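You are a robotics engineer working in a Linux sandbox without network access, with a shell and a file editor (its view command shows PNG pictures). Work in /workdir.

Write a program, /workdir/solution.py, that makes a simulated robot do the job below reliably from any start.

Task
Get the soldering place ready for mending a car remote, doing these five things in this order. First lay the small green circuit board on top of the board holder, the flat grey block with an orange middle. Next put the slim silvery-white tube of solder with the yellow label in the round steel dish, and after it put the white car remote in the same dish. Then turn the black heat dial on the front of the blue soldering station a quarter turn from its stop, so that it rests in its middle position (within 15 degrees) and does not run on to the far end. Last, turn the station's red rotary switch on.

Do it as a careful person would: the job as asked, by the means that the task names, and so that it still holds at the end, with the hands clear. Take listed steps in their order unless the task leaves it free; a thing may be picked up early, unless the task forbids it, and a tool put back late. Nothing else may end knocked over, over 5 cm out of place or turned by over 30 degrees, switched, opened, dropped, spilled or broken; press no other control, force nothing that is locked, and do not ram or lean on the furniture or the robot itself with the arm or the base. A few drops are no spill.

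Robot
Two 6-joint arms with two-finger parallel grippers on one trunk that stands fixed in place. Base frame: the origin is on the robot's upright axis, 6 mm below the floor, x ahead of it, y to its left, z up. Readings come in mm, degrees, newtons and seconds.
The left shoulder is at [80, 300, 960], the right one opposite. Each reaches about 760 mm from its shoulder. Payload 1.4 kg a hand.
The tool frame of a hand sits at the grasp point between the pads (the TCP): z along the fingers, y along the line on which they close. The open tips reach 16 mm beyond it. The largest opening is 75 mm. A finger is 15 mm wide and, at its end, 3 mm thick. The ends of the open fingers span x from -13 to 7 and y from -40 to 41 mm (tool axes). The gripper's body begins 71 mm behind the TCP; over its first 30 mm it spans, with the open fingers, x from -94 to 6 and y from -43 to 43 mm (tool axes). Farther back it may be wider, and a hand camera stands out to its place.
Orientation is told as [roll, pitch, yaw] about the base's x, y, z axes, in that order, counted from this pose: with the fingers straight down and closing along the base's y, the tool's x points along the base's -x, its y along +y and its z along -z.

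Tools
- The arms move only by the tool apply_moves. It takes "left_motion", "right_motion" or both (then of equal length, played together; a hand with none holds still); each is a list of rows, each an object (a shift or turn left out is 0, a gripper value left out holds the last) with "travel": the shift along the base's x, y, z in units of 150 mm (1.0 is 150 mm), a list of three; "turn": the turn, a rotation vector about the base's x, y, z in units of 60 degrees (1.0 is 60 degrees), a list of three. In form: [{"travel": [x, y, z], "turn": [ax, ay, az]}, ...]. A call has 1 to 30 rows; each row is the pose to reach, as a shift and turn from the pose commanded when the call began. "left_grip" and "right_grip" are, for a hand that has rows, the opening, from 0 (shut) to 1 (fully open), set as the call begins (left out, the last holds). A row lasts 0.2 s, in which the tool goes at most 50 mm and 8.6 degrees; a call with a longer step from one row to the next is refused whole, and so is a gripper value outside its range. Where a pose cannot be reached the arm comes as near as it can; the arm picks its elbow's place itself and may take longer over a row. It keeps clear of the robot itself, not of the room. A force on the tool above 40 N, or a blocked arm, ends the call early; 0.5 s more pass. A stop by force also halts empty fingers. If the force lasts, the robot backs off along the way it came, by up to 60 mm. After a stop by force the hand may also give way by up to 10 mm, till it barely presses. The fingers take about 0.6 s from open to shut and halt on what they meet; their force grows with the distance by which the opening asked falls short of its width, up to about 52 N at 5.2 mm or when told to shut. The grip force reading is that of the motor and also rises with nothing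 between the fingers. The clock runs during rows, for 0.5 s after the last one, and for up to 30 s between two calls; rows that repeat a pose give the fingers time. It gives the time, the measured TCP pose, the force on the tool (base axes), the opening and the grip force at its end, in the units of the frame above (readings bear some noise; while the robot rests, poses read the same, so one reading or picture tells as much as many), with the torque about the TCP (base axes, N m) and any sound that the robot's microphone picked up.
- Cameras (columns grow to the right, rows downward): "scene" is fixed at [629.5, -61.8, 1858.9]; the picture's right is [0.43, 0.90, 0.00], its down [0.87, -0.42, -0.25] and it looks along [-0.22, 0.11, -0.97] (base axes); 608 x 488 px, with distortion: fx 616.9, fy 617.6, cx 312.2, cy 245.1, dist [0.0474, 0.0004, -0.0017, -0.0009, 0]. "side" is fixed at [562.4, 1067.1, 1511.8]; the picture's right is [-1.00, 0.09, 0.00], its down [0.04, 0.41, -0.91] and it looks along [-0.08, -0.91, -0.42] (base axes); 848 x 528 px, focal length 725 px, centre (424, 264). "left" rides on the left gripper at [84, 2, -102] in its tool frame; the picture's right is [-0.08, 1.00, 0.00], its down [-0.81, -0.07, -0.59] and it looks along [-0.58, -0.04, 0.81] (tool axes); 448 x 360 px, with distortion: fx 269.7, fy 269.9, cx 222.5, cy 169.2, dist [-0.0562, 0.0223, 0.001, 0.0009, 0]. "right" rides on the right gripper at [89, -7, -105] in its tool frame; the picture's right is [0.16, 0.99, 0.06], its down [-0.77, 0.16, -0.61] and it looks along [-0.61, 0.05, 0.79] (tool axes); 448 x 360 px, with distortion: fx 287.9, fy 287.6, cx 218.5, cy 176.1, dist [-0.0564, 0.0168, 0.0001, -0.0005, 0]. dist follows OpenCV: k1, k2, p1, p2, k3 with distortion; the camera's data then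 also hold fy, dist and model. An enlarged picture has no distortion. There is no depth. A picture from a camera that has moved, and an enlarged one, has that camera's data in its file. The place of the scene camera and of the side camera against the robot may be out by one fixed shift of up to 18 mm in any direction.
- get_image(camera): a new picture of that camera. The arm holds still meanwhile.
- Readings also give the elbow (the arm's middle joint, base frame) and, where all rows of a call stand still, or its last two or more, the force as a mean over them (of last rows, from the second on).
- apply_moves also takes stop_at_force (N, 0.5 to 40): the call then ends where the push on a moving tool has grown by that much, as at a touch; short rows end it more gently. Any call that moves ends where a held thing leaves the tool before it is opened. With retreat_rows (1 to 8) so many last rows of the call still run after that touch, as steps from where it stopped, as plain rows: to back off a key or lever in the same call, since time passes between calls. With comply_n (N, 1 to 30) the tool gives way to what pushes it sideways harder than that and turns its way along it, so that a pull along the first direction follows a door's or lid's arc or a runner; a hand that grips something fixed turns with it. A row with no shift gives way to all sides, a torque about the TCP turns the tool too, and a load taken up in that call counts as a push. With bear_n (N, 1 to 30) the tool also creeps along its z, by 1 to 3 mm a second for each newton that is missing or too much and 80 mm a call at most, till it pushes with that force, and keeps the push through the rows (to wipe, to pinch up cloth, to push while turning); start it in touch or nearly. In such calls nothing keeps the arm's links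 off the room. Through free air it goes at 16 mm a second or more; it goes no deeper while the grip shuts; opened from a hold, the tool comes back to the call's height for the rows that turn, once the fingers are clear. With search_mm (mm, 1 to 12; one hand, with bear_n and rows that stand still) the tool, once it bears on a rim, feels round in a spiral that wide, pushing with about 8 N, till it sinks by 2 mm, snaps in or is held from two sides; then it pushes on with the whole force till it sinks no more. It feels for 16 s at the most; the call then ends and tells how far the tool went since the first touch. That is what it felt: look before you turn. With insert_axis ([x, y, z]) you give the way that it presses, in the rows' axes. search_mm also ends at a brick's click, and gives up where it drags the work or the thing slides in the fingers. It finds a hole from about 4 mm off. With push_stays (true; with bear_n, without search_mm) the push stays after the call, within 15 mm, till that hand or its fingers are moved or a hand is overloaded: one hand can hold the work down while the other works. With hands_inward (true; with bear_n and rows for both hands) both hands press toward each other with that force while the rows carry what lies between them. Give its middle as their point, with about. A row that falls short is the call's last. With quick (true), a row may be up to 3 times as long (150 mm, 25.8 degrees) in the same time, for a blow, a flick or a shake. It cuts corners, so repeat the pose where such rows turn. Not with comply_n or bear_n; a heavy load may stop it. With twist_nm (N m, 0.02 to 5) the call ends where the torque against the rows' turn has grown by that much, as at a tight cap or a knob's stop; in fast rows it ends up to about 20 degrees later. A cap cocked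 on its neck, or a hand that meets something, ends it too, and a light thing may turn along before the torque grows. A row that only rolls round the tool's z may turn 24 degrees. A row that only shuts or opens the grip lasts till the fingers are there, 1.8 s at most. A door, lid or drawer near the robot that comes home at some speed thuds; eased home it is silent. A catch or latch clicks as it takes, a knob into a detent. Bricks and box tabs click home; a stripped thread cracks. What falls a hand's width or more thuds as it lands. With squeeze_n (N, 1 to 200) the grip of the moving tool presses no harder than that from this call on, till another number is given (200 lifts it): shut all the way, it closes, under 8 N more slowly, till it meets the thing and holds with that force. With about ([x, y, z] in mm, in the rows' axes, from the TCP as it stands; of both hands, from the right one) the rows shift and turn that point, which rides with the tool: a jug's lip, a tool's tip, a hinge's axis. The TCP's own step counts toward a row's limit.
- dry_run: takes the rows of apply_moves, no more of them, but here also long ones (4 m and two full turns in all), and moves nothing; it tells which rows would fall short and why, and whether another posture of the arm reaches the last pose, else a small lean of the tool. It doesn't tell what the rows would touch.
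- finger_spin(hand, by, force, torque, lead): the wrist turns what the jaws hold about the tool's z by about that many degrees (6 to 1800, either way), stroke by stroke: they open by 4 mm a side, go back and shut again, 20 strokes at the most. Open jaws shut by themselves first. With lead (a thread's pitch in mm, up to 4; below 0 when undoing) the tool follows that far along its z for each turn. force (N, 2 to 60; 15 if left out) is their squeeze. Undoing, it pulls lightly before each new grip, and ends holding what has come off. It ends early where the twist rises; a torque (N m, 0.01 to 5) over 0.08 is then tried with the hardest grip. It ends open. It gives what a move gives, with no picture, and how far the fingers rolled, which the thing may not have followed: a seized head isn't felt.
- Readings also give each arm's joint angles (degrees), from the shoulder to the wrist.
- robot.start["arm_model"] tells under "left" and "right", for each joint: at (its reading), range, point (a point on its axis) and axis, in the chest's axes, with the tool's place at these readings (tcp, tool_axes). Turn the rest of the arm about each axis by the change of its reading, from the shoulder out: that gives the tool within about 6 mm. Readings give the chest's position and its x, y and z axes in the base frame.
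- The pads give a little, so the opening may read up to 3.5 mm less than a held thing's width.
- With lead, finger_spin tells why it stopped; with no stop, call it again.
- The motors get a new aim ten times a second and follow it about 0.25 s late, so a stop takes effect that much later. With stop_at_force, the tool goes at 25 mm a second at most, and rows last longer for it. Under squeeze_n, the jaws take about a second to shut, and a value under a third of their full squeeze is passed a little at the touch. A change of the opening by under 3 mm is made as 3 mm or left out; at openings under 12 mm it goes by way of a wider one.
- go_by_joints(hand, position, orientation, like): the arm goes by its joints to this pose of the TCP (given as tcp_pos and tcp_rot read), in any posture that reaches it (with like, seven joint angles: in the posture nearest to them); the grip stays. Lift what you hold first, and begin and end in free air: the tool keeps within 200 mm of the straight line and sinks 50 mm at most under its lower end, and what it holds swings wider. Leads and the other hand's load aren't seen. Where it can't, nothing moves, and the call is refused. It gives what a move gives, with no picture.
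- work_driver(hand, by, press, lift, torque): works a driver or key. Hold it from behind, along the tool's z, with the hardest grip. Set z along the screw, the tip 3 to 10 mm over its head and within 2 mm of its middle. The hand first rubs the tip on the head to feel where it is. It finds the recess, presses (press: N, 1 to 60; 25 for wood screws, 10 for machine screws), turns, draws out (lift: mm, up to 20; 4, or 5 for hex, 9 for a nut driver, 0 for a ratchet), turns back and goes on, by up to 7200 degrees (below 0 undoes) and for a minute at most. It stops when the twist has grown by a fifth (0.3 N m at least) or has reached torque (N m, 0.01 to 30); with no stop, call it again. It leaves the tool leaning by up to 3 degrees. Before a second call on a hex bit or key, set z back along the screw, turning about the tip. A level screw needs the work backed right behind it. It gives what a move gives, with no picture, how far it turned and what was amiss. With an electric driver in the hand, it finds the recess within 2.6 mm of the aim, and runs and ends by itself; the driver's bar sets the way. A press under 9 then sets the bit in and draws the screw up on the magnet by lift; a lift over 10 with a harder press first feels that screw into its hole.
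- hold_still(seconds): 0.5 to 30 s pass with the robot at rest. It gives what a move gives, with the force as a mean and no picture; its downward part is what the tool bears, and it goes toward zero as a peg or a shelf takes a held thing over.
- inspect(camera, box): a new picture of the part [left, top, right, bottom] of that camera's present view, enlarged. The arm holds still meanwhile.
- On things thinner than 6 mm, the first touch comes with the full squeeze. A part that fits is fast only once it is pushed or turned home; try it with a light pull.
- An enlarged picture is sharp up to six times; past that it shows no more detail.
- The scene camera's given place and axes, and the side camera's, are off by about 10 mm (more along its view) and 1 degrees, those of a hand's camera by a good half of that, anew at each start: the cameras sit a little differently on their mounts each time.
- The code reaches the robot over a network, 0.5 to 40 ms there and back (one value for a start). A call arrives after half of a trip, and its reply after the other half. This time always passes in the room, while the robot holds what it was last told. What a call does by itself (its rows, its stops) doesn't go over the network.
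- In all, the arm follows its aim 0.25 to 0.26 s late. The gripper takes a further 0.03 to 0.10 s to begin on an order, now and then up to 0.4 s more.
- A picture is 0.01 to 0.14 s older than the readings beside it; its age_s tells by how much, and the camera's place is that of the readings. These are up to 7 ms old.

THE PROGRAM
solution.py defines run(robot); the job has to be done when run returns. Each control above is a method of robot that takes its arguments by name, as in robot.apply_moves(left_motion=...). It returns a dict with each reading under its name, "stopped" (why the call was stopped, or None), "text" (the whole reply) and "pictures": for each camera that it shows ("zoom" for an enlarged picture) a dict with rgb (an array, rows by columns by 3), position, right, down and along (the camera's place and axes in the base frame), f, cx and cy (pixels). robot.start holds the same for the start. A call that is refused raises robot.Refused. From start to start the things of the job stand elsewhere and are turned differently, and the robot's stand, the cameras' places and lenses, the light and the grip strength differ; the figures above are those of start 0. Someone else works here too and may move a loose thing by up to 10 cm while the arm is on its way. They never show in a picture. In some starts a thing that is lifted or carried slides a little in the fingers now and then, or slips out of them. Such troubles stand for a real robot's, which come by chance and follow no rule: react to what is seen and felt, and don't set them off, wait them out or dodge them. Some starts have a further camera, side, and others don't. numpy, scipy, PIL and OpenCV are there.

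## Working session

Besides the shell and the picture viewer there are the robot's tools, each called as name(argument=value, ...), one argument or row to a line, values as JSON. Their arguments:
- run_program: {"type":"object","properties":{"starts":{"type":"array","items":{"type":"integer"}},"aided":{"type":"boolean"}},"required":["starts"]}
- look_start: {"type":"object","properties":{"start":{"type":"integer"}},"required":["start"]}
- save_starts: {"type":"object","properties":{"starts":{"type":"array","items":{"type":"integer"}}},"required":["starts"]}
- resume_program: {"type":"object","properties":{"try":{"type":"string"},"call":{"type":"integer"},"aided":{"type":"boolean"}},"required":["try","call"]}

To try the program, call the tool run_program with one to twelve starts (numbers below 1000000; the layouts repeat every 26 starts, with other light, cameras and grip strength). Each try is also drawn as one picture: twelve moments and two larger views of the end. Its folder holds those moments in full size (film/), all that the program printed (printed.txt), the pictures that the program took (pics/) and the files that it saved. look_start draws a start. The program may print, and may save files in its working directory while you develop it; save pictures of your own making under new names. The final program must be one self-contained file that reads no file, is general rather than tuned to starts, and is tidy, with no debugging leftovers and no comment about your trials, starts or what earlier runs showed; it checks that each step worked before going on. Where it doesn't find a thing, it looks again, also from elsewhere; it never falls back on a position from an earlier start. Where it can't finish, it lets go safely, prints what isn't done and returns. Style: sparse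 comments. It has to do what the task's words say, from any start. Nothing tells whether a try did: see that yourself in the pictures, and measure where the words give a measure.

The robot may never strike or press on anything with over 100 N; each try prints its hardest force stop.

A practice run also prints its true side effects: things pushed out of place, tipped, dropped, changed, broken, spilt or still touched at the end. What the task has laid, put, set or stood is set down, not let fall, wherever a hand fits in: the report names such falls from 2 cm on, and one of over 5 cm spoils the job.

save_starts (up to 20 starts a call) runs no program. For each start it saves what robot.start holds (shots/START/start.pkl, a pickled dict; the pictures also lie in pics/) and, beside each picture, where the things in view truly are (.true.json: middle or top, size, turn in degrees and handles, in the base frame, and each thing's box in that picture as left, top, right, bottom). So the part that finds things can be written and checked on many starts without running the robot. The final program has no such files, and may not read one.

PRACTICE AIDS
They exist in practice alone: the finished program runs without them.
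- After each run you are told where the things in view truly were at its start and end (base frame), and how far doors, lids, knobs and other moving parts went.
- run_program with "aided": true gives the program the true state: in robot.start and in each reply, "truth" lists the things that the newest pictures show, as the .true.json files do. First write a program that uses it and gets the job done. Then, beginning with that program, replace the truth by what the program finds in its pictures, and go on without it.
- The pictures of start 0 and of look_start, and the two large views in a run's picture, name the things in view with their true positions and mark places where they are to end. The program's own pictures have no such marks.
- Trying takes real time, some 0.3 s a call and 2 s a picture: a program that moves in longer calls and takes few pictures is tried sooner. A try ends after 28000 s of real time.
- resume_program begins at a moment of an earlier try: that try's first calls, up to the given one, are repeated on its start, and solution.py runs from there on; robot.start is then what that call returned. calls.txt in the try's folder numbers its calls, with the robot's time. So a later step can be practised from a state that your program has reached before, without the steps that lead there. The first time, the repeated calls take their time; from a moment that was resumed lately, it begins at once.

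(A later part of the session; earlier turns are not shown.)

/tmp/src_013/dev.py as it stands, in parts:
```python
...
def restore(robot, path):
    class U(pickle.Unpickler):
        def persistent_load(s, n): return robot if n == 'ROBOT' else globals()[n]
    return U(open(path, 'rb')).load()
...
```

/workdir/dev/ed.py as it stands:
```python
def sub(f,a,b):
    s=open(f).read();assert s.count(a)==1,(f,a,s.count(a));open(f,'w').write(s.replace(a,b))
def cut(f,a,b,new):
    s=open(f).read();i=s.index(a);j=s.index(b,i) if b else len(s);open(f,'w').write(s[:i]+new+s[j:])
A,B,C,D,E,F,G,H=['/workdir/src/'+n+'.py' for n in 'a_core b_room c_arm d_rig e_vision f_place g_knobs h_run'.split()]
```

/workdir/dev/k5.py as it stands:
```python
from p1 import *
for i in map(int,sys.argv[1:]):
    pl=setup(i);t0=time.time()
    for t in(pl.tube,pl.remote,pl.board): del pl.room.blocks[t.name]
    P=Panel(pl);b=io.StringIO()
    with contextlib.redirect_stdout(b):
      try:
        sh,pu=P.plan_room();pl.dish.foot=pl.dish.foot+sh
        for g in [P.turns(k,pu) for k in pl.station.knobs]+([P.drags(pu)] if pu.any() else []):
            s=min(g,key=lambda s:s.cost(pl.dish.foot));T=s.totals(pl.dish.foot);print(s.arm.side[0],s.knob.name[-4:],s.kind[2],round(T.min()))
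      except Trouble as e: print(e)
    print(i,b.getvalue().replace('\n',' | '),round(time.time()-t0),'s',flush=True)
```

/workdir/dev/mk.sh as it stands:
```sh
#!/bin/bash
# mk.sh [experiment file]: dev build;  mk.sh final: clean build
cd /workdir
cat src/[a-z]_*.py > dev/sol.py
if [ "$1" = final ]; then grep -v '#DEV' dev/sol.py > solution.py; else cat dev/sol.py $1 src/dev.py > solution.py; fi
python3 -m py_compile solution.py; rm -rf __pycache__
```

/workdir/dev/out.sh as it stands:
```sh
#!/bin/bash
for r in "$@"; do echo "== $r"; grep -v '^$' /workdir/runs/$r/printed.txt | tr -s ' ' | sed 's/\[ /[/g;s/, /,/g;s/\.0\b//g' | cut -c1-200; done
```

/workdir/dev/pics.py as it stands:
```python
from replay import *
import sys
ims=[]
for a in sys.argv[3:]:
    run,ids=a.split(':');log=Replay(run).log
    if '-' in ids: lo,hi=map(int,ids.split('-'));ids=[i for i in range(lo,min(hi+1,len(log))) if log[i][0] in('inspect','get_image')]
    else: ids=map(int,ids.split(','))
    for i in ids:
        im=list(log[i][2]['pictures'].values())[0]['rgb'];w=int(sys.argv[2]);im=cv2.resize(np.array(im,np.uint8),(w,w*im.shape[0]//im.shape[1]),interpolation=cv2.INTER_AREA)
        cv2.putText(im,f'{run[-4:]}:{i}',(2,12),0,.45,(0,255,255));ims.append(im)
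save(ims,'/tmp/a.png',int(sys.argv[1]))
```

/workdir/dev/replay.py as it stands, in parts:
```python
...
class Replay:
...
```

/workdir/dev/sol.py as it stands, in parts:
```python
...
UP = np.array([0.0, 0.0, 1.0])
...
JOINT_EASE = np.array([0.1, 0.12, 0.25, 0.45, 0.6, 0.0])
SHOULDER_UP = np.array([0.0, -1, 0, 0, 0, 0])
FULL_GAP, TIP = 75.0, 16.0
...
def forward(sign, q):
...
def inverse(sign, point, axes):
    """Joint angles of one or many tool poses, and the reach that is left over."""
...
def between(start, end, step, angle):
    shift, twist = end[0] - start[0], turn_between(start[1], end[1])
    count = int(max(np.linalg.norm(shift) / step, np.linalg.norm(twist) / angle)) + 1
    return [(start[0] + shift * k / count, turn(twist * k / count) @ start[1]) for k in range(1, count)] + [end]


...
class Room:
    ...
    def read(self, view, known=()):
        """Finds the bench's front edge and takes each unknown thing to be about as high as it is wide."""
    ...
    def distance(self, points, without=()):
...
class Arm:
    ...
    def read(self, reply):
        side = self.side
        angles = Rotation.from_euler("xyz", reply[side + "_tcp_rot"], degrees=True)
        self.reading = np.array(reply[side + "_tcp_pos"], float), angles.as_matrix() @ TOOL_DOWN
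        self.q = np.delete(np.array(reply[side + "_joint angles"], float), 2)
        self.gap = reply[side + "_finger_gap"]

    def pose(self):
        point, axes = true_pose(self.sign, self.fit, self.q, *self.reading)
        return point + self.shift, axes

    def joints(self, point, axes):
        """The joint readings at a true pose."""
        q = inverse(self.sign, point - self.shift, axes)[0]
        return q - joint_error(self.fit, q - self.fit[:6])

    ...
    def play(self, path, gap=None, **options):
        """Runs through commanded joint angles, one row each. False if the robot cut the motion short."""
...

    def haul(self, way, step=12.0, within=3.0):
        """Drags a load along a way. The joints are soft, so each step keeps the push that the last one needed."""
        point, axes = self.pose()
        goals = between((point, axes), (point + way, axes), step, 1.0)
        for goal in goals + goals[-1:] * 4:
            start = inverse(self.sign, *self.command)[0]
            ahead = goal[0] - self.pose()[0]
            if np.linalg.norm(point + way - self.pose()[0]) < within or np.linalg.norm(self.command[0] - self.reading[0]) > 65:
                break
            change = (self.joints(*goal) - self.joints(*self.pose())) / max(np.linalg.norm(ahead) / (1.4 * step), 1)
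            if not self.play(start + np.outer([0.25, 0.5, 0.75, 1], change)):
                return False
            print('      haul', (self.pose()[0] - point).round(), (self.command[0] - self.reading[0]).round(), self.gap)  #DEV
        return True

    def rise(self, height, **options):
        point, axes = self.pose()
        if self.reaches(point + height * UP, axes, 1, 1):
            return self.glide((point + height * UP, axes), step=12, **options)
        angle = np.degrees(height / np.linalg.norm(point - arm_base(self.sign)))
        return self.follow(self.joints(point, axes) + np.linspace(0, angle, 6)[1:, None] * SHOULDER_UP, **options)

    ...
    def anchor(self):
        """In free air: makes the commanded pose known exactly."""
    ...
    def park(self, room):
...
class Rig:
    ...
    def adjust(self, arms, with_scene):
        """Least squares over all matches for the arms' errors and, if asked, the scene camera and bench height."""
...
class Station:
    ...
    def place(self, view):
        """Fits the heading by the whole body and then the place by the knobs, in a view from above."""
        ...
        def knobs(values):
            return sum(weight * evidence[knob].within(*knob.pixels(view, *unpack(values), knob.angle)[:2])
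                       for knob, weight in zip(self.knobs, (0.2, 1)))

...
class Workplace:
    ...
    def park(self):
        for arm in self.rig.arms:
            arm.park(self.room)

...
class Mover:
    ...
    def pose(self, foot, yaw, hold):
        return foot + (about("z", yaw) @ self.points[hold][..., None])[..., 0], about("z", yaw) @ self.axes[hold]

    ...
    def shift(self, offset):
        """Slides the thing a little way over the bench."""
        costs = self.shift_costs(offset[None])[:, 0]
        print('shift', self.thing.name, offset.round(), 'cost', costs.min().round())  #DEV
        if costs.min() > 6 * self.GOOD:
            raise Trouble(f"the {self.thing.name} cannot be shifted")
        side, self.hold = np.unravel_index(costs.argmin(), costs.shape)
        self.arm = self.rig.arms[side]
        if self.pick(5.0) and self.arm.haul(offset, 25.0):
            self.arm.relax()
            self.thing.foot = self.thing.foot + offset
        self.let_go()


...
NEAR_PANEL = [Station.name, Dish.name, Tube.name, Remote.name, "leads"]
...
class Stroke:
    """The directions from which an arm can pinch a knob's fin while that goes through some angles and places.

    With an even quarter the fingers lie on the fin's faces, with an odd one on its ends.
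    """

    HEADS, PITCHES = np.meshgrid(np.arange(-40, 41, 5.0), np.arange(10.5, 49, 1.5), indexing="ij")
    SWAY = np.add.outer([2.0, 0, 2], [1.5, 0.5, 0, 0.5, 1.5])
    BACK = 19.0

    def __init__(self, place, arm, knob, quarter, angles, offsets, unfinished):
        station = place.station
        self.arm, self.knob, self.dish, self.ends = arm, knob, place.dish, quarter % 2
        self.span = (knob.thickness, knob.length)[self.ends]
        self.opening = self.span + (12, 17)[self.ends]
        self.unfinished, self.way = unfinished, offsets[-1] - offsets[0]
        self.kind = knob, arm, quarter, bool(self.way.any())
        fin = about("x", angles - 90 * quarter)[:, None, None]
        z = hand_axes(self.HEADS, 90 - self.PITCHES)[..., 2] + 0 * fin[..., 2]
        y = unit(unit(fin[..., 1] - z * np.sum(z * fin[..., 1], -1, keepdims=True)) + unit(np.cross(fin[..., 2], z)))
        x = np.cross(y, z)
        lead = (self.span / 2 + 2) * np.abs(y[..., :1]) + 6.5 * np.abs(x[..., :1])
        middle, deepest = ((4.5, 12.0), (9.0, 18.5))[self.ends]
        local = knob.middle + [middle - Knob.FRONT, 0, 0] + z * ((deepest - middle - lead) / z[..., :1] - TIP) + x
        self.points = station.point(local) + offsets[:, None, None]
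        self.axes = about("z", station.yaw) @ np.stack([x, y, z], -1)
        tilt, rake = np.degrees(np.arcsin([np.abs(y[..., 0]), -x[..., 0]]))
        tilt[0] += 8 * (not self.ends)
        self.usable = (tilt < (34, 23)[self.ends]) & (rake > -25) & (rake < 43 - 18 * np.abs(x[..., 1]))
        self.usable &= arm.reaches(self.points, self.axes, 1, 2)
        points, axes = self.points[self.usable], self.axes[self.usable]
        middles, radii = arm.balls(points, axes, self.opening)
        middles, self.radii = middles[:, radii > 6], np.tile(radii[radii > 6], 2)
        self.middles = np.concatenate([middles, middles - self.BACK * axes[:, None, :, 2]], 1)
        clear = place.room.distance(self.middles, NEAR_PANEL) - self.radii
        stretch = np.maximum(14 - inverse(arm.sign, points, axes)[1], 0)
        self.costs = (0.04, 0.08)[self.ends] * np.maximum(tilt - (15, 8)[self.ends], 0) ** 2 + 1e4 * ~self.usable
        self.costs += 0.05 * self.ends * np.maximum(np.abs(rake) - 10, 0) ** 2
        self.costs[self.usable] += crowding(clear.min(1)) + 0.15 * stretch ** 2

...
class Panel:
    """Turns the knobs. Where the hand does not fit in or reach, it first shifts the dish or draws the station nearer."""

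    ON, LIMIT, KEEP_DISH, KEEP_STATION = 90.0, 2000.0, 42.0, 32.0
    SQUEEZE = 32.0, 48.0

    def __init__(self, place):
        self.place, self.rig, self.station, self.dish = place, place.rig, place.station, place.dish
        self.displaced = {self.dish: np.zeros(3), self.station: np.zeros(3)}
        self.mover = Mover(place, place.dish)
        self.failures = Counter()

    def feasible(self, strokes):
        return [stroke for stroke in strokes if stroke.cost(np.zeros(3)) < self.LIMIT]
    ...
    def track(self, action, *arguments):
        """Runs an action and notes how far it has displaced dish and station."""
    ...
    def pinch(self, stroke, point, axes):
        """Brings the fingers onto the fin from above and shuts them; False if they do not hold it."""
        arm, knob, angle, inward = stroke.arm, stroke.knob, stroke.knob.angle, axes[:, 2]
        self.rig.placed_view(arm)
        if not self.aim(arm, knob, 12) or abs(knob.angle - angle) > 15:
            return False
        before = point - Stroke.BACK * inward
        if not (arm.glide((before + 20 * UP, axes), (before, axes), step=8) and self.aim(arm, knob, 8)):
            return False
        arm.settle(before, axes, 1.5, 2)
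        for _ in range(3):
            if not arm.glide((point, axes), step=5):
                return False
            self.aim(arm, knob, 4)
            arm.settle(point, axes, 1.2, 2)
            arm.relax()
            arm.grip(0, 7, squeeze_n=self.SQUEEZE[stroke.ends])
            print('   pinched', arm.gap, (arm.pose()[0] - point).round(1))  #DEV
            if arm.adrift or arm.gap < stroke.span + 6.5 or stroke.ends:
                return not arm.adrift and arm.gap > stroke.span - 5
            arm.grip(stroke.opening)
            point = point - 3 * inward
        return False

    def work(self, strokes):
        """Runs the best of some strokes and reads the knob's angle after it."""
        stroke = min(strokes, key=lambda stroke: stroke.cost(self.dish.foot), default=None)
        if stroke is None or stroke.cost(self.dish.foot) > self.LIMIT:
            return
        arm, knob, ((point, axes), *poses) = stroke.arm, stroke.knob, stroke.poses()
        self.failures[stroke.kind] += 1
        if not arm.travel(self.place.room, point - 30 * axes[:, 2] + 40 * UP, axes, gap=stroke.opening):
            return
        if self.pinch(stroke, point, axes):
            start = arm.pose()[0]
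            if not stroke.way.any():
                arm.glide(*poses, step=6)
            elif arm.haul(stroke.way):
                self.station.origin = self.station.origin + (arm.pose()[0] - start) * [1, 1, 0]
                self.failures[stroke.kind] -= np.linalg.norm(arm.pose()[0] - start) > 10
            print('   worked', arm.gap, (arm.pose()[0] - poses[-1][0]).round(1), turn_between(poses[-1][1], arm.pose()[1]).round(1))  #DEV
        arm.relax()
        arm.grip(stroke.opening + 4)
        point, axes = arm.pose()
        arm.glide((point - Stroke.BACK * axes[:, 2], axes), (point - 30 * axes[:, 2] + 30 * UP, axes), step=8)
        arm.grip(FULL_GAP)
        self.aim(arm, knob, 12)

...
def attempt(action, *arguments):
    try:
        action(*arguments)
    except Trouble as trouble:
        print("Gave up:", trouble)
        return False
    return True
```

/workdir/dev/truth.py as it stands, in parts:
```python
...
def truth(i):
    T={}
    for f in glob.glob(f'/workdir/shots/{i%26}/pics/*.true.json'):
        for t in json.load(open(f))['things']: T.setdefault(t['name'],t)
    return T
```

```bash
cd /workdir && dev/out.sh 017_start15 | head -50
```

```text
== 017_start15
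 displaced [0. 0.] [-1. 1.] [820. 58. 936.] -3 [(0,[814,53,936],-5),(0,[809,-5,936],-5)]
room 548 [0. 80. 0.] [-97. 26. -0.]
shift steel dish [0. 80. 0.] cost 0
 confirm steel dish 0.96 [0.2 -0.2 0. ] 0
 shut 2.7 [2. -1.5 2.8]
 haul [-2. 16. 1.] [2. 4. 4.] 2.7
 haul [-2. 41. 2.] [3. 3. 2.] 2.7
 haul [-1. 60. 0.] [4. 3. 2.] 2.7
 haul [-1. 77. -0.] [5. 6. 2.] 2.7
 haul [-0. 80. -0.] [5. 6. 2.] 2.7
 displaced [-2. 79.] [-1. 1.] [820. 58. 936.] -3 [(0,[814,53,936],-5),(0,[809,-5,936],-5)]
room 392 [0. 0. 0.] [-97. 26. -0.]
 stroke left heat dial ends 155 [(-25,12),(-20,15),(-15,18),(-15,18)]
 strayed [0.06 1.61 -2.24 0.18 -0.14 -0.28]
 sight heat dial [1.6 3.1 2.5] 1 [0.63 1.08]
 sight heat dial [-0.6 -1.1 -1.4] -3 [0.72 0.95]
 settle [1.3 -0.9 -5. ]
 settle [0.9 -1. 4.6]
 sight heat dial [-1.2 -2.9 0.4] -0 [0.71 1.22]
 settle [-2.6 -3.5 -3.3]
 pinched 26.2 [1.7 2.2 -0.7]
 haul [-6. 1. 1.] [-5. 0. -1.] 25.8
 !! 43 stopped in row 4 (left hand): the held thing left the tool; the commanded pose is now the 
 worked 0 [74.3 -14.1 -6.9] [-2.3 -2.5 -10.1]
 sight heat dial [-0.9 -2. -1.7] 4 [0.76 1.04]
 displaced [-2. 79.] [-8. 2.] [813. 60. 936.] -3 [(0,[807,55,936],-5),(0,[802,-3,936],-5)]
room 283 [0. 0. 0.] [-97. 26. -0.]
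 stroke left heat dial ends 75 [(0,16),(5,18),(5,18),(5,18)]
 sight heat dial [0.4 -2.3 1.6] 1 [0.72 0.92]
 sight heat dial [-0.3 2.7 -0.8] 1 [0.79 0.82]
 sight heat dial [-0. 0. -0.1] 1 [0.84 0.78]
 pinched 27.4 [-0.7 -0.4 0.1]
 haul [-5. 1. 1.] [-5. 2. -0.] 26.6
 haul [-22. 6. 1.] [-5. 2. -2.] 26.6
 haul [-30. 7. 1.] [-6. 4. -3.] 26.2
 haul [-43. 11. 2.] [-7. 4. -5.] 26.2
 haul [-53. 15. 1.] [-7. 4. -7.] 25.8
 haul [-64. 18. 1.] [-8. 3. -8.] 25.5
 haul [-74. 21. 1.] [-9. 2. -10.] 25.5
 !! 77 stopped in row 4 (left hand): the held thing left the tool; the commanded pose is now the 
 worked 0 [8.9 -2.9 2.8] [-1.1 -1.7 -4.4]
 sight heat dial [-1.4 21.4 -18.9] 85 [-0.64 0.58]
 displaced [-2. 79.] [-78. 27.] [743. 84. 936.] -2 [(0,[735,80,936],-3),(0,[732,22,936],-3)]
room 142 [0. 0. 0.] [-39. 10. -0.]
 stroke left heat dial 28 [(-15,33),(-15,34),(-15,36),(-15,36)]
 sight heat dial [-0. -0.7 0.9] -2 [0.59 0.96]
 sight heat dial [0.2 1.8 0.1] -1 [0.64 0.85]
 settle [3.6 -0.1 8.7]
 sight heat dial [-0. -0.3 -0.8] -3 [0.64 0.62]
```

```bash
cd /workdir && dev/out.sh 017_start15 | tail -n +51 | grep -v 'sight\|settle' | head -64 | cut -c1-130
```

```text
 pinched 8.7 [1.1 -1.1 8.8]
 haul [-0. 0. 0.] [-9. 3. 0.] 8.4
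 !! 106 stopped in row 4 (left hand): the held thing left the tool; the commanded pose is now the 
 worked 0 [15.8 -5.1 0.5] [-0.6 -2. 0.2]
 displaced [-2. 79.] [-78. 27.] [742. 84. 936.] -2 [(1.6,[735,80,936],-3),(0,[732,22,936],-3)]
room 177 [0. 0. 0.] [-29. 8. -0.]
 stroke left red switch ends 64 [(-10,21),(-10,21),(-10,21),(-10,21)]
 pinched 35.3 [-0.4 0.1 0.3]
 !! 131 stopped in row 4 (left hand): the held thing left the tool; the commanded pose is now the 
 worked 0 [20.2 -7. 18.7] [-0.2 -2.9 1. ]
 displaced [-2. 79.] [-77. 27.] [744. 83. 936.] -2 [(1.5,[737,79,936],-3),(0,[734,21,936],-3)]
room 184 [0. 0. 0.] [-39. -7. -0.]
 stroke left red switch ends 59 [(10,21),(10,21),(10,21),(10,21)]
 pinched 35.3 [-0.1 -1.5 0.2]
 !! 159 stopped in row 4 (left hand): the held thing left the tool; the commanded pose is now the 
 worked 0 [30.1 -3.8 14.1] [-1. -1.9 -0.4]
 displaced [-2. 79.] [-75. 27.] [745. 83. 936.] -2 [(1.4,[738,79,936],-2),(1.1,[735,21,936],-2)]
room 188 [0. 0. 0.] [-39. -7. -0.]
 stroke right red switch ends 60 [(-5,21),(-5,21),(-5,21),(-5,21)]
 travel lift 10 clear 18
 pinched 35.3 [0.3 -0. -0.5]
 !! 187 stopped in row 4 (right hand): the held thing left the tool; the commanded pose is now the
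 worked 0 [29.6 14.4 14.7] [1.4 -1.8 1. ]
 travel lift 12 clear 36
 displaced [-2. 79.] [-75. 27.] [746. 83. 936.] -1 [(1.2,[738,79,936],-2),(-0,[736,21,936],-2)]
room 195 [0. 0. 0.] [-39. 10. -0.]
 stroke right red switch ends 76 [(20,21),(15,21),(15,21),(15,21)]
 travel lift 10 clear 18
 strayed [0.22 -0.02 1.62 -1.63 0.79 -0.23]
 pinched 35 [0.2 -1.2 -0. ]
 !! 217 stopped in row 4 (right hand): the held thing left the tool; the commanded pose is now the
 worked 0 [31. -8.8 19.5] [1.7 -2.7 3.9]
 travel lift 11 clear 36
 displaced [-2. 79.] [-73. 28.] [747. 83. 936.] -1 [(1.1,[740,79,936],-2),(0.8,[738,21,936],-2)]
room 206 [0. 0. 0.] [-48. 13. -0.]
 stroke right heat dial ends 83 [(15,18),(10,19),(10,21),(10,21)]
 travel lift 12 clear 16
 pinched 27.4 [-0.1 1.2 -0.5]
 haul [-5. 1. -1.] [-5. -0. -4.] 25.8
 !! 246 stopped in row 4 (right hand): the held thing left the tool; the commanded pose is now the
 worked 0 [27.3 -10.1 -13.7] [-0.3 -0.9 4.7]
 travel lift 11 clear 35
 displaced [-2. 79.] [-73. 27.] [747. 83. 936.] -1 [(0.7,[740,78,936],-2),(0.7,[738,20,936],-2)]
room 242 [0. 0. 0.] [-39. 10. -0.]
 stroke left heat dial ends 121 [(-10,18),(-10,18),(-10,18),(-10,18)]
 pinched 27.7 [0.1 0.2 -0.2]
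 haul [-2. -2. 1.] [-7. 5. 1.] 27.4
 !! 276 stopped in row 4 (left hand): the held thing left the tool; the commanded pose is now the 
 worked 0 [17.2 -1.3 -4.1] [1.4 1.8 0.7]
 displaced [-2. 79.] [-74. 28.] [746. 83. 936.] -1 [(0,[739,79,936],-2),(0.6,[737,21,936],-2)]
Gave up: the heat dial does not turn
 stroke left heat dial ends 136 [(0,18),(0,18),(0,18),(0,16)]
 pinched 27.7 [-0.4 -0.6 0.5]
 haul [7. -3. 0.] [4. -1. 0.] 27.7
 haul [20. -6. -0.] [5. -2. 0.] 27.7
 haul [32. -12. -0.] [4. -2. 0.] 27.7
 haul [42. -15. -0.] [4. -2. 0.] 27.7
 haul [53. -20. 0.] [2. -2. 0.] 27.7
 haul [62. -24. 0.] [3. -1. -0.] 27.7
 worked 27.7 [-1.4 -1.1 1.1] [0.3 1.6 -0.3]
 displaced [-2. 79.] [-10. 8.] [808. 60. 936.] 3 [(1.7,[802,56,936],1),(0.5,[803,-2,936],1)]
shift steel dish [2. -79. 0.] cost 0
 match left False [0.49 0.52 3453. ] None
 confirm steel dish 0.91 [-0.8 -0. 0. ] 0
```

```bash
cd /workdir/dev && grep -n 'get_image' ../runs/017_start15/calls.txt | awk '{printf "%s ", $0}' | cut -c1-200; python3 - <<'EOF'
from replay import *
log=Replay('017_start15').log
print([(i,kw['camera'][0]) for i,(n,kw,o) in enumerate(log) if n=='get_image'])
last={}
for i,(n,kw,o) in enumerate(log):
    for t in o.get('truth') or []:
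        if 'cord' in t['name'] or 'plug' in t['name'] or t['name']=='soldering station':
            v=(t['centre'],t.get('size'))
            if last.get(t['name'])!=v and i<165: print(i,t['name'],v)
            last[t['name']]=v
EOF
```

```text
13:13 18.4 s get_image 15:15 23.4 s get_image 17:17 29.4 s get_image 19:19 33.0 s get_image 21:21 37.3 s get_image 23:23 40.9 s get_image 27:27 53.2 s get_image 29:29 58.5 s get_image 31:31 64.5 s get
[(5, 'l'), (30, 'l'), (60, 'l'), (93, 'l'), (121, 'l'), (147, 'l'), (175, 'r'), (205, 'r'), (233, 'r'), (263, 'l'), (292, 'l'), (323, 'l')]
4 soldering station ([871.0, 20.0, 961.0], [120.0, 120.0, 110.0])
26 soldering station cord ([1037.0, 91.0, 927.0], None)
42 soldering station ([867.0, 21.0, 961.0], [120.0, 120.0, 110.0])
42 soldering station cord ([1035.0, 91.0, 927.0], None)
43 soldering station ([864.0, 22.0, 961.0], [120.0, 120.0, 110.0])
43 soldering station cord ([1034.0, 91.0, 927.0], None)
60 soldering station plug ([1120.0, 120.0, 1036.0], [36.0, 40.0, 43.0])
70 soldering station ([860.0, 23.0, 961.0], [120.0, 120.0, 110.0])
70 soldering station cord ([1031.0, 91.0, 927.0], None)
71 soldering station ([844.0, 29.0, 961.0], [120.0, 120.0, 110.0])
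71 soldering station cord ([1023.0, 92.0, 929.0], None)
72 soldering station ([837.0, 31.0, 961.0], [120.0, 120.0, 110.0])
72 soldering station cord ([1018.0, 92.0, 930.0], None)
73 soldering station ([825.0, 35.0, 961.0], [120.0, 120.0, 110.0])
73 soldering station cord ([1012.0, 92.0, 931.0], None)
74 soldering station ([816.0, 39.0, 961.0], [120.0, 120.0, 110.0])
74 soldering station cord ([1006.0, 93.0, 933.0], None)
75 soldering station ([806.0, 43.0, 961.0], [120.0, 120.0, 110.0])
75 soldering station cord ([1000.0, 94.0, 935.0], None)
76 soldering station ([798.0, 47.0, 961.0], [120.0, 120.0, 110.0])
76 soldering station cord ([995.0, 94.0, 936.0], None)
77 soldering station ([794.0, 48.0, 961.0], [120.0, 120.0, 110.0])
77 soldering station cord ([992.0, 94.0, 937.0], None)
131 soldering station ([795.0, 48.0, 961.0], [120.0, 120.0, 110.0])
131 soldering station cord ([994.0, 95.0, 937.0], None)
159 soldering station ([796.0, 48.0, 961.0], [120.0, 120.0, 110.0])
159 soldering station cord ([994.0, 95.0, 936.0], None)
161 soldering station cord ([994.0, 96.0, 936.0], None)
```

```bash
cd /workdir/dev && python3 pics.py 4 380 017_start15:60,93,205,233,263,292 014_start11:3,27
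```

```text
(no output)
```

View /tmp/a.png

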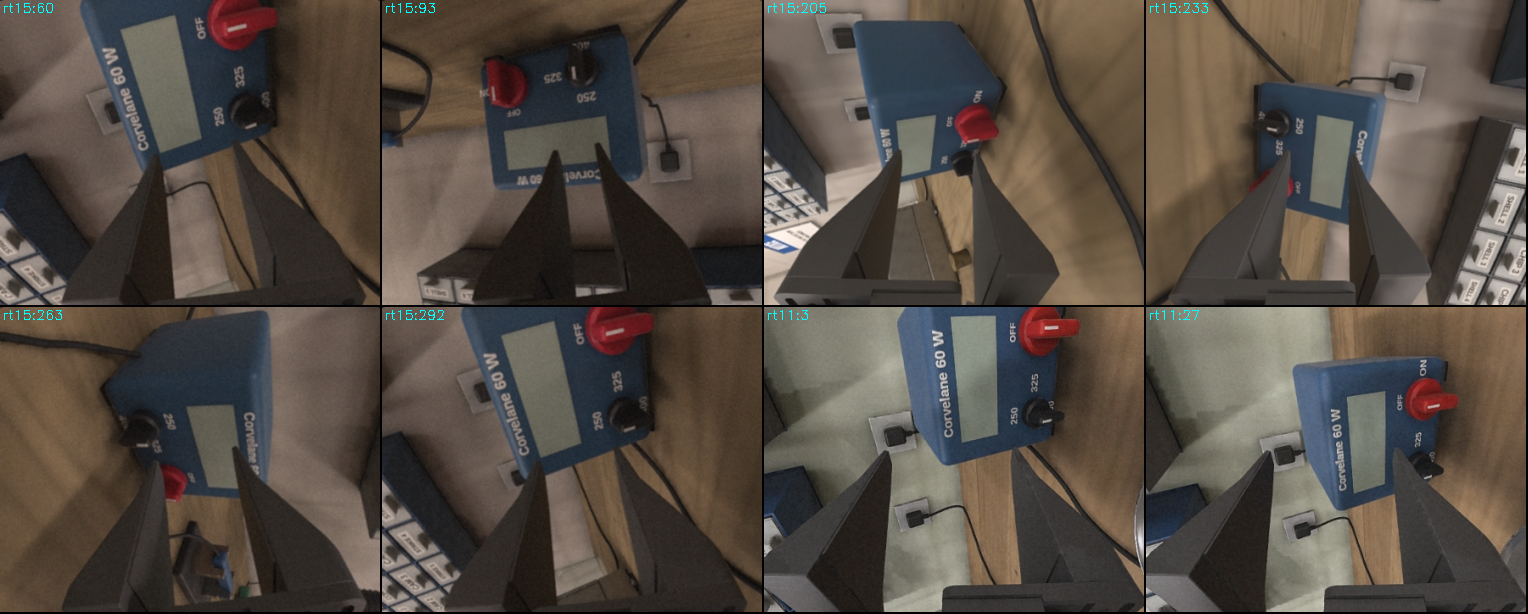

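```bash
cd /workdir/dev && python3 - <<'EOF'
from replay import *
log=Replay('017_start15').log
for i in [41,42,43,*range(69,78),104,105,106,130,131,*range(301,309)]:
    n,kw,o=log[i]
    if n=='apply_moves': print(i,o['left_wrist_force'],o['left_torque'],o['left_finger_gap'],o['left_finger_force'],kw.get('squeeze_n'),kw.get('left_grip'))
log=Replay('010_start20').log
for i,(n,kw,o) in list(enumerate(log))[-26:]:
    if n=='apply_moves': print(i,o['left_wrist_force'],o['left_finger_gap'],o['left_finger_force'],kw.get('squeeze_n'),end=';')
EOF
grep -v '^$' ../runs/010_start20/printed.txt | tail -14 | tr -s ' ' | cut -c1-130
```

```text
41 [-4.8, 1.8, -0.4] [-0.13, -0.72, -0.04] 26.2 46.5 48.0 0.0
42 [18.5, -6.1, -0.4] [-0.08, -0.48, 0.03] 25.8 42.4 None None
43 [-0.3, 0.6, 0.4] [-0.02, -0.02, 0.02] 0.0 41.6 None None
69 [-1.4, 0.4, 0.2] [-0.14, -0.79, 0.01] 27.4 47.6 48.0 0.0
70 [16.6, -6.4, 0.0] [-0.01, -0.61, 0.04] 26.6 44.7 None None
71 [18.5, -5.6, -0.2] [0.01, -0.27, -0.06] 26.6 43.2 None None
72 [13.7, -4.9, 0.1] [0.06, -0.25, -0.01] 26.2 43.0 None None
73 [19.2, -6.6, 0.0] [0.01, -0.19, -0.16] 26.2 41.1 None None
74 [17.2, -5.6, -0.2] [-0.04, -0.14, -0.11] 25.8 39.2 None None
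75 [14.8, -4.4, 0.0] [0.02, -0.1, -0.06] 25.5 37.1 None None
76 [16.0, -4.5, -0.1] [0.06, -0.12, -0.04] 25.5 36.1 None None
77 [-8.4, 3.0, 1.6] [-0.05, -0.02, -0.03] 0.0 14.3 None None
104 [3.1, -2.2, 1.7] [0.01, -0.12, 0.36] 8.7 40.8 32.0 0.0
105 [11.7, -4.4, 0.7] [0.02, 0.05, 0.42] 8.4 40.1 None None
106 [-1.2, -0.4, -1.2] [-0.01, 0.0, -0.01] 0.0 46.0 None None
130 [0.2, -1.0, -0.3] [-0.04, -0.33, 0.0] 35.3 46.5 48.0 0.0
131 [0.2, 0.6, 0.1] [0.02, -0.03, 0.05] 0.0 15.7 None None
301 [-4.1, 1.6, 0.2] [0.06, 0.04, 0.06] 38.8 0.0 None None
302 [0.9, 0.0, 0.2] [-0.01, 0.02, -0.01] 38.8 0.0 None None
303 [-0.5, -0.3, -0.6] [-0.11, -0.5, 0.03] 27.7 48.1 48.0 0.0
304 [-15.1, 6.0, 0.2] [-0.16, -0.8, 0.02] 27.7 47.6 None None
305 [-13.0, 4.4, 0.8] [-0.15, -0.81, 0.02] 27.7 47.2 None None
306 [-17.5, 5.5, -0.3] [-0.14, -0.77, -0.04] 27.7 47.4 None None
307 [-17.5, 5.3, 1.0] [-0.15, -0.8, 0.03] 27.7 46.9 None None
308 [-15.5, 4.4, 0.4] [-0.11, -0.78, -0.02] 27.7 47.0 None None
173 [-6.0, 2.7, 0.4] 34.2 0.1 None;174 [1.0, -1.4, -0.9] 34.2 0.1 None;175 [-1.0, -0.1, -0.8] 19.5 26.0 30;177 [1.6, 0.7, -0.3] 8.7 29.6 None;179 [13.0, -3.0, 0.4] 8.5 27.4 None;181 [19.2, -4.9, 0.7] 8.3 25.8 None;183 [11.5, -3.0, -0.3] 7.8 39.7 None;185 [12.6, -1.7, -0.8] 7.7 39.1 None;187 [15.3, -3.4, -0.1] 7.6 38.9 None;189 [-4.8, 2.0, 2.5] 7.4 38.3 None;191 [-14.3, 5.7, 3.2] 7.4 38.3 None;193 [-13.9, 2.9, 5.0] 7.6 38.9 None;195 [-18.5, 4.3, 4.3] 7.4 38.3 None;197 [-15.7, 3.6, 2.6] 7.4 37.8 None; pullgrip knob 91.3 gap 19.5 dev [0. 1. 4.];
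 !! 177 apply_moves stopped in row 4 (left hand): the held thing left the tool; the commanded pose is now the measured one []
 pull knob 91.0 gap 8.7 dev [ 2. -2. 1.];[737.0, 79.0, 928.0] [0.95, 0.32, 0.0] [ 1.6 0.7 -0.3]
 pull knob 90.0 gap 8.5 dev [ 5. -2. 2.];[732.0, 81.0, 928.0] [0.95, 0.3, 0.0] [13. -3. 0.4]
 pull knob 89.3 gap 8.3 dev [ 6. -0. 3.];[724.0, 85.0, 928.0] [0.96, 0.27, 0.0] [19.2 -4.9 0.7]
 pull knob 89.1 gap 7.8 dev [6. 0. 2.];[716.0, 88.0, 928.0] [0.97, 0.25, 0.0] [11.5 -3. -0.3]
 pull knob 88.6 gap 7.7 dev [7. 0. 3.];[706.0, 90.0, 928.0] [0.97, 0.23, 0.0] [12.6 -1.7 -0.8]
 pull knob 88.6 gap 7.6 dev [8. 0. 3.];[698.0, 93.0, 928.0] [0.98, 0.22, 0.0] [15.3 -3.4 -0.1]
 push knob 89.3 gap 7.4 dev [-1. 2. 1.];[698.0, 93.0, 928.0] [0.98, 0.22, 0.0] [-4.8 2. 2.5]
 push knob 89.6 gap 7.4 dev [-6. 6. 1.];[701.0, 91.0, 928.0] [0.97, 0.23, 0.0] [-14.3 5.7 3.2]
 push knob 90.0 gap 7.6 dev [-8. 5. 1.];[709.0, 88.0, 928.0] [0.97, 0.24, 0.0] [-13.9 2.9 5. ]
 push knob 90.1 gap 7.4 dev [-8. 5. 1.];[719.0, 85.0, 928.0] [0.97, 0.24, 0.0] [-18.5 4.3 4.3]
 push knob 90.6 gap 7.4 dev [-8. 4. 0.];[728.0, 81.0, 928.0] [0.97, 0.26, 0.0] [-15.7 3.6 2.6]
cpu 1
```

```bash
cd /workdir
python3 - <<'EOF'
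exec(open('dev/ed.py').read())
sub(A,"SHOULDER_UP =","JOINT_STIFFNESS = np.array([80.0, 80, 80, 10, 10, 10])\nSHOULDER_UP =")
cut(C,"    def haul(","    def rise(",'''    def lead_for(self, force):
        """How far the soft joints must be led for the tool to push with a force."""
        levers = (forward(self.sign, self.q + np.degrees(1e-3) * np.eye(6))[0] - forward(self.sign, self.q)[0])
        return np.degrees(levers @ force / JOINT_STIFFNESS)

    def haul(self, way, lift=0.0, step=20.0):
        """Drags a load along a way, lifting with some force; each step keeps the push that the last one needed."""
        point, axes = self.pose()
        if lift and not self.play(inverse(self.sign, *self.command)[0] + np.outer([0.4, 0.8, 1], self.lead_for(lift * UP))):
            return False
        goals = between((point, axes), (point + way, axes), step, 1.0)
        for goal in goals + goals[-1:] * 3:
            if np.linalg.norm((point + way - self.pose()[0])[:2]) < 3 or np.linalg.norm((self.command[0] - self.reading[0])[:2]) > 45:
                break
            change = (self.joints(*goal) - self.joints(*self.pose())) / max(np.linalg.norm(goal[0] - self.pose()[0]) / step, 1)
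            if not self.play(inverse(self.sign, *self.command)[0] + np.outer(np.linspace(0.2, 1, 5), change)):
                return False
            print('      haul', (self.pose()[0] - point).round(), (self.command[0] - self.reading[0]).round(), self.gap)  #DEV
        return True

''')
sub(G,'''        self.usable = (tilt < (34, 23)[self.ends])''','''        easy_tilt, most_tilt = (6, 14.5) if self.pulls else ((15, 34), (8, 23))[self.ends]
        self.usable = (tilt < most_tilt)''')
sub(G,"(0.04, 0.08)[self.ends] * np.maximum(tilt - (15, 8)[self.ends], 0) ** 2","(25 + 50 * self.pulls) * (np.maximum(tilt - easy_tilt, 0) / (most_tilt - easy_tilt)) ** 3")
sub(G,"        self.kind = knob, arm, quarter, bool(self.way.any())\n","        self.kind, self.pulls = (knob, arm, quarter, bool(self.way.any())), self.way[0] < 0\n")
sub(G,"clear = place.room.distance(self.middles, NEAR_PANEL) - self.radii","""above = self.middles[..., 2] - place.room.bench - self.radii
        clear = np.minimum(place.room.distance(self.middles, ["bench", *NEAR_PANEL]) - self.radii, 2.5 * above + 2)""")
sub(G,"squeeze_n=self.SQUEEZE[stroke.ends])","squeeze_n=200 if stroke.ends or stroke.pulls else 35)")
sub(G,"    SQUEEZE = 32.0, 48.0\n","")
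sub(G,"arm.haul(stroke.way):","arm.haul(stroke.way, 3.5 * stroke.pulls):")
sub(F,"self.arm.haul(offset, 25.0)","self.arm.haul(offset, step=30.0)")
EOF
cat > dev/e9.py <<'EOF'
def experiment(robot):
    exec(open('/workdir/dev/e9.cfg').read(),globals())
    P=restore(robot,CK);P.failures=Counter();P.rig.adjust(P.rig.arms,False)
    for a in P.rig.arms:
        a.read(robot.start);a.anchor()
        for k in P.station.knobs: P.failures[k,a,0,False]=NOFLAT
    attempt(P.turn_on,P.station.dial) and attempt(P.turn_on,P.station.switch);attempt(P.tidy);P.place.park()
EOF
sed -i "s#    exec(open.*#    CK='/workdir/runs/013_start15/ckpt_3.pkl';NOFLAT=2#" dev/e9.py
dev/mk.sh dev/e9.py; sed -n '224,240p' runs/017_start15/calls.txt | tr '\n' ';'; cd dev; (python3 k5.py 7 9 10 4 > /tmp/k5a & python3 k5.py 15 19 21 12 > /tmp/k5b; wait; cat /tmp/k5a /tmp/k5b | tr -s ' ' | sed 's/\. / /g;s/ -\?0\.\]/]/g')
```

```text
224 360.5 s apply_moves;225 362.3 s apply_moves;226 364.6 s apply_moves;227 366.8 s apply_moves;228 366.8 s inspect;229 368.5 s apply_moves;230 370.1 s apply_moves;231 370.8 s go_by_joints;232 377.1 s apply_moves;233 377.8 s go_by_joints;234 377.9 s inspect;235 378.2 s inspect;236 378.5 s inspect;237 390.4 s apply_moves;238 391.2 s apply_moves;239 391.2 s get_image;240 391.5 s inspect;7 room 617.0 [33 19] [-98 -17] | l dial 0 72 | r itch 0 6 | l dial -1 325 | 4 s
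9 room 495.0 [ 0 130] [-77 21] | l dial 0 10 | r itch 0 10 | l dial 1 156 | 3 s
10 room 465.0 [ 0 130] [-58 16] | l dial 0 7 | l itch 0 12 | l dial 1 151 | 4 s
4 room 436.0 [ 65 113] [-29 8] | l dial 0 13 | r itch 0 5 | l dial 1 157 | 5 s
15 room 519.0 [ 0 80] [-97 26] | l dial 0 8 | l itch 0 11 | l dial 1 178 | 3 s
19 room 510.0 [ 0 100] [-97 26] | l dial 0 9 | l itch 0 10 | l dial 1 161 | 3 s
21 room 454.0 [ 0 80] [-58 16] | l dial 0 7 | l itch 0 23 | l dial 1 149 | 4 s
12 room 360.0 [ 65 113] [-30 -5] | r dial 0 19 | r itch 0 5 | r itch 0 78 | 8 s
```

resume_program(
  try="017_start15",
  call=233,
  aided=true,
)

```text
start 15: the program ran to its end; ended at 536 s after 104 calls; force stops 0; side effects: none; picture: runs/018_start15/film.png
truly, at the start (base frame, mm): remote circuit board middle [482.0, -56.0, 908.0], turned 29.0 degrees; board holder middle [491.0, -267.0, 917.0], turned -127.0 degrees; solder dispenser middle [621.0, -41.0, 914.0], turned -47.0 degrees; steel parts dish middle [543.0, 167.0, 927.0], turned 87.0 degrees; car remote middle [477.0, 42.0, 913.0], turned -20.0 degrees; soldering heat dial middle [804.0, 54.0, 936.0], turned to 0.0 degrees (shut 0.0, open 180.0); soldering station switch middle [799.0, -4.0, 936.0], turned to 0.0 degrees (shut 0.0, open 90.0); grimy lock cylinder middle [542.0, 396.0, 922.0], turned 7.0 degrees; grimy lock cylinder middle [676.0, 310.0, 922.0], turned 79.0 degrees; service bench drivers drawer middle [656.0, 392.0, 795.0], slid to 0.0 (shut 0.0, open 320.0); service bench pliers drawer middle [594.0, -351.0, 795.0], slid to 0.0 (shut 0.0, open 320.0); soldering iron lead middle [689.0, 46.0, 913.0]; iron rest middle [732.0, -209.0, 935.0], turned -95.0 degrees; soldering iron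 middle [731.0, -224.0, 955.0], turned -95.0 degrees
truly, at the end (base frame, mm): remote circuit board middle [490.0, -268.0, 928.0], turned 52.0 degrees; board holder middle [491.0, -267.0, 917.0], turned -127.0 degrees; solder dispenser middle [539.0, 174.0, 928.0], turned -33.0 degrees; steel parts dish middle [541.0, 184.0, 927.0], turned 101.0 degrees; car remote middle [514.0, 156.0, 927.0], turned -43.0 degrees; soldering heat dial middle [801.0, 49.0, 936.0], turned to 90.6 degrees (shut 0.0, open 180.0); soldering station switch middle [801.0, -9.0, 936.0], turned to 90.0 degrees (shut 0.0, open 90.0); grimy lock cylinder middle [542.0, 396.0, 922.0], turned 7.0 degrees
truly, parts that move: soldering heat dial turns from 0 (shut) to 180 (open) degrees: 0 at the start, 0 to 91.4 on the way, 90.6 at the end; soldering station switch turns from 0 (shut) to 90 (open) degrees: 0 at the start, 0 to 90 on the way, 90 at the end; service bench drivers drawer slides from 0 (shut) to 320 (open) mm: 0 at the start, 0 to 0 on the way, 0 at the end; service bench pliers drawer slides from 0 (shut) to 320 (open) mm: 0 at the start, 0 to 0 on the way, 0 at the end; ultrasonic start key slides from 0 (shut) to 3 (open) mm: -0 at the start, -0 to -0 on the way, -0 at the end; shell one drawer slides from 0 (shut) to 110 (open) mm: 0 at the start, 0 to 0 on the way, 0 at the end; strike five drawer slides from 0 (shut) to 110 (open) mm: 0 at the start, 0 to 0 on the way, 0 at the end
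```

```bash
cd /workdir && dev/out.sh $(ls runs | tail -1) | grep -v 'settle' | head -70 | cut -c1-150
```

```text
== 018_start15
 fit steel dish 0.98 [545.22 253.27 906.19] 0 [150. 150.] [-1.7 79.2 0. ]
 displaced [-2. 79.] [-78. 27.] [743. 84. 936.] -2 [(0,[735,80,936],-3),(0,[732,22,936],-3)]
room 293 [0. 0. 0.] [0. 0. 0.]
 stroke left heat dial ends 124 [(-5,15),(-5,15),(-5,18),(-5,21),(-5,24),(-5,27),(0,30)]
 sight heat dial [0.2 -0.8 1.9] 1 [0.72 0.98]
 sight heat dial [-0.1 1.5 -0. ] 0 [0.8 0.9]
 sight heat dial [0. -0.2 -0.2] 1 [0.85 0.9 ]
 pinched 27.4 [-0.3 0.5 -0.5]
 worked 26.6 [0.7 -3.5 -1.1] [0.4 -0.5 -2.3]
 !! 17 heard: click
 sight heat dial [-0. -4.9 0.1] 87 [0.5 0.87]
 displaced [-2. 79.] [-78. 27.] [742. 83. 936.] -2 [(90,[735,79,936],-2),(0,[732,21,936],-2)]
 displaced [-2. 79.] [-78. 27.] [742. 83. 936.] -2 [(90,[735,79,936],-2),(0,[732,21,936],-2)]
room 171 [0. 0. 0.] [0. 0. 0.]
 stroke left red switch ends 171 [(-5,16),(-5,16),(-5,18),(-5,21),(-5,24),(-5,27),(-10,28)]
 sight red switch [0.1 0.5 1.5] -0 [0.93 0.98]
 sight red switch [-0.1 0.9 -0.3] -1 [0.93 0.97]
 sight red switch [-0. 0.3 -0.1] -1 [0.92 0.98]
 pinched 35 [-0.7 -0.4 0.1]
 worked 31.9 [-2.8 -4.3 -0. ] [-0.4 0.3 -0.2]
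 !! 46 heard: click
 sight red switch [-0.1 -8.5 1.3] 89 [0.9 0.9]
 displaced [-2. 79.] [-77. 24.] [742. 78. 936.] 0 [(90,[735,74,936],-1),(90,[735,16,936],-1)]
 stroke left heat dial 32 [(-5,13),(-5,13),(-5,13),(-5,12)]
 sight heat dial [0.1 -0.3 0.6] 88 [0.55 0.98]
 sight heat dial [-0.3 2.4 -0.7] 87 [0.49 0.89]
 sight heat dial [0. -0.1 0.2] 88 [0.71 0.95]
 pinched 9.1 [0.3 -0.7 0.6]
 haul [11. -3. -0.] [4. -2. -0.] 9.1
 haul [30. -10. -1.] [3. -2. 0.] 9.1
 haul [45. -14. -1.] [4. -1. 1.] 9.1
 haul [61. -19. -1.] [4. -1. 2.] 9.1
 haul [77. -24. -1.] [3. -1. 3.] 9.1
 worked 9.1 [0.1 -0.7 -0.4] [0.4 2. -0.1]
 sight heat dial [0.2 -2.1 -0.3] 89 [0.62 0.96]
 displaced [-2. 79.] [-1. 1.] [817. 53. 936.] 2 [(90.6,[811,49,936],0),(90,[811,-9,936],0)]
shift steel dish [2. -79. 0.] cost 0
 confirm steel dish 0.91 [-5.3 -1.6 0. ] 0
 shut 3.4 [2.3 -2.2 -0.7]
 haul [-6. -18. 3.] [5. -7. 4.] 3
 haul [-2. -48. 3.] [7. -7. 2.] 3
 haul [2. -73. 1.] [6. -13. 2.] 3
 haul [1. -78. 1.] [6. -14. 0.] 3
 fit steel dish 0.98 [548.26 186.21 906.19] 0 [150. 150.] [5.4 13.7 0. ]
 displaced [1. 12.] [-1. 1.] [817. 53. 936.] 2 [(90.6,[811,49,936],0),(90,[811,-9,936],0)]
cpu 18
```

```bash
cd /workdir && python3 - <<'EOF'
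exec(open('dev/ed.py').read())
sub(G,"else ((15, 34), (8, 23))[self.ends]","else self.TILTS[self.ends]")
sub(G,"    BACK = 19.0\n","    BACK, TILTS = 19.0, ((15, 34), (8, 23))\n")
EOF
cat > dev/e10.py <<'EOF'
def experiment(robot):
    P=restore(robot,'/workdir/runs/013_start15/ckpt_3.pkl');P.failures=Counter();P.rig.adjust(P.rig.arms,False)
    for a in P.rig.arms: a.read(robot.start);a.anchor()
    L=P.rig.arms[0];Stroke.TILTS=((15,40),(8,40));P.LIMIT=9000;P.track(P.place.park)
    rl=L.relax
    def relax():
        print('@',robot.truth[name]['now'],end=' ');rl()
    L.relax=relax
    for k,a0,a1,pmin in [(0,-10,42,0),(1,-10,42,0),(0,0,50,0),(1,0,50,0),(0,0,60,22),(1,0,60,22),(0,0,60,27),(1,0,60,27),(1,-18,40,0),(0,-18,40,0)]:
        kn=P.station.knobs[k];name=('soldering heat dial','soldering station switch')[k]
        print('TEST',k,a0,a1,pmin)
        s=Stroke(P.place,L,kn,1,np.linspace(a0,a1,7),np.zeros((1,3)),np.r_[[1e4]*6,0]);s.costs+=3e3*(Stroke.PITCHES<pmin)
        P.work([s]);print('RESULT',robot.truth[name]['now'],robot.truth[name]['pivot'])
        if kn.angle>45:
            P.work([Stroke(P.place,L,kn,0,np.linspace(90,30,7),np.zeros((1,3)),np.r_[[1e4]*6,0])]);print()
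        P.track(P.place.park)
EOF
dev/mk.sh dev/e10.py
```

```text
(no output)
```

resume_program(
  try="017_start15",
  call=233,
  aided=true,
)

```text
start 15: the program ran to its end; ended at 803 s after 301 calls; force stops 0; side effects: solder station was pushed out of place; key dish was pushed out of place; picture: runs/019_start15/film.png
truly, at the start (base frame, mm): remote circuit board middle [482.0, -56.0, 908.0], turned 29.0 degrees; board holder middle [491.0, -267.0, 917.0], turned -127.0 degrees; solder dispenser middle [621.0, -41.0, 914.0], turned -47.0 degrees; steel parts dish middle [543.0, 167.0, 927.0], turned 87.0 degrees; car remote middle [477.0, 42.0, 913.0], turned -20.0 degrees; soldering heat dial middle [804.0, 54.0, 936.0], turned to 0.0 degrees (shut 0.0, open 180.0); soldering station switch middle [799.0, -4.0, 936.0], turned to 0.0 degrees (shut 0.0, open 90.0); grimy lock cylinder middle [542.0, 396.0, 922.0], turned 7.0 degrees; grimy lock cylinder middle [676.0, 310.0, 922.0], turned 79.0 degrees; service bench drivers drawer middle [656.0, 392.0, 795.0], slid to 0.0 (shut 0.0, open 320.0); service bench pliers drawer middle [594.0, -351.0, 795.0], slid to 0.0 (shut 0.0, open 320.0); soldering iron lead middle [689.0, 46.0, 913.0]; iron rest middle [732.0, -209.0, 935.0], turned -95.0 degrees; soldering iron middle [731.0, -224.0, 955.0], turned -95.0 degrees
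truly, at the end (base frame, mm): remote circuit board middle [490.0, -268.0, 928.0], turned 52.0 degrees; board holder middle [491.0, -267.0, 917.0], turned -127.0 degrees; solder dispenser middle [534.0, 239.0, 928.0], turned -38.0 degrees; steel parts dish middle [538.0, 251.0, 927.0], turned 95.0 degrees; car remote middle [504.0, 225.0, 934.0], turned -50.0 degrees; soldering heat dial middle [728.0, 54.0, 936.0], turned to 1.7 degrees (shut 0.0, open 180.0); soldering station switch middle [736.0, -3.0, 936.0], turned to 0.0 degrees (shut 0.0, open 90.0); grimy lock cylinder middle [542.0, 396.0, 922.0], turned 7.0 degrees
truly, parts that move: soldering heat dial turns from 0 (shut) to 180 (open) degrees: 0 at the start, 0 to 90.6 on the way, 1.7 at the end; soldering station switch turns from 0 (shut) to 90 (open) degrees: 0 at the start, 0 to 90 on the way, 0 at the end; service bench drivers drawer slides from 0 (shut) to 320 (open) mm: 0 at the start, 0 to 0 on the way, 0 at the end; service bench pliers drawer slides from 0 (shut) to 320 (open) mm: 0 at the start, 0 to 0 on the way, 0 at the end; ultrasonic start key slides from 0 (shut) to 3 (open) mm: -0 at the start, -0 to -0 on the way, -0 at the end
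```

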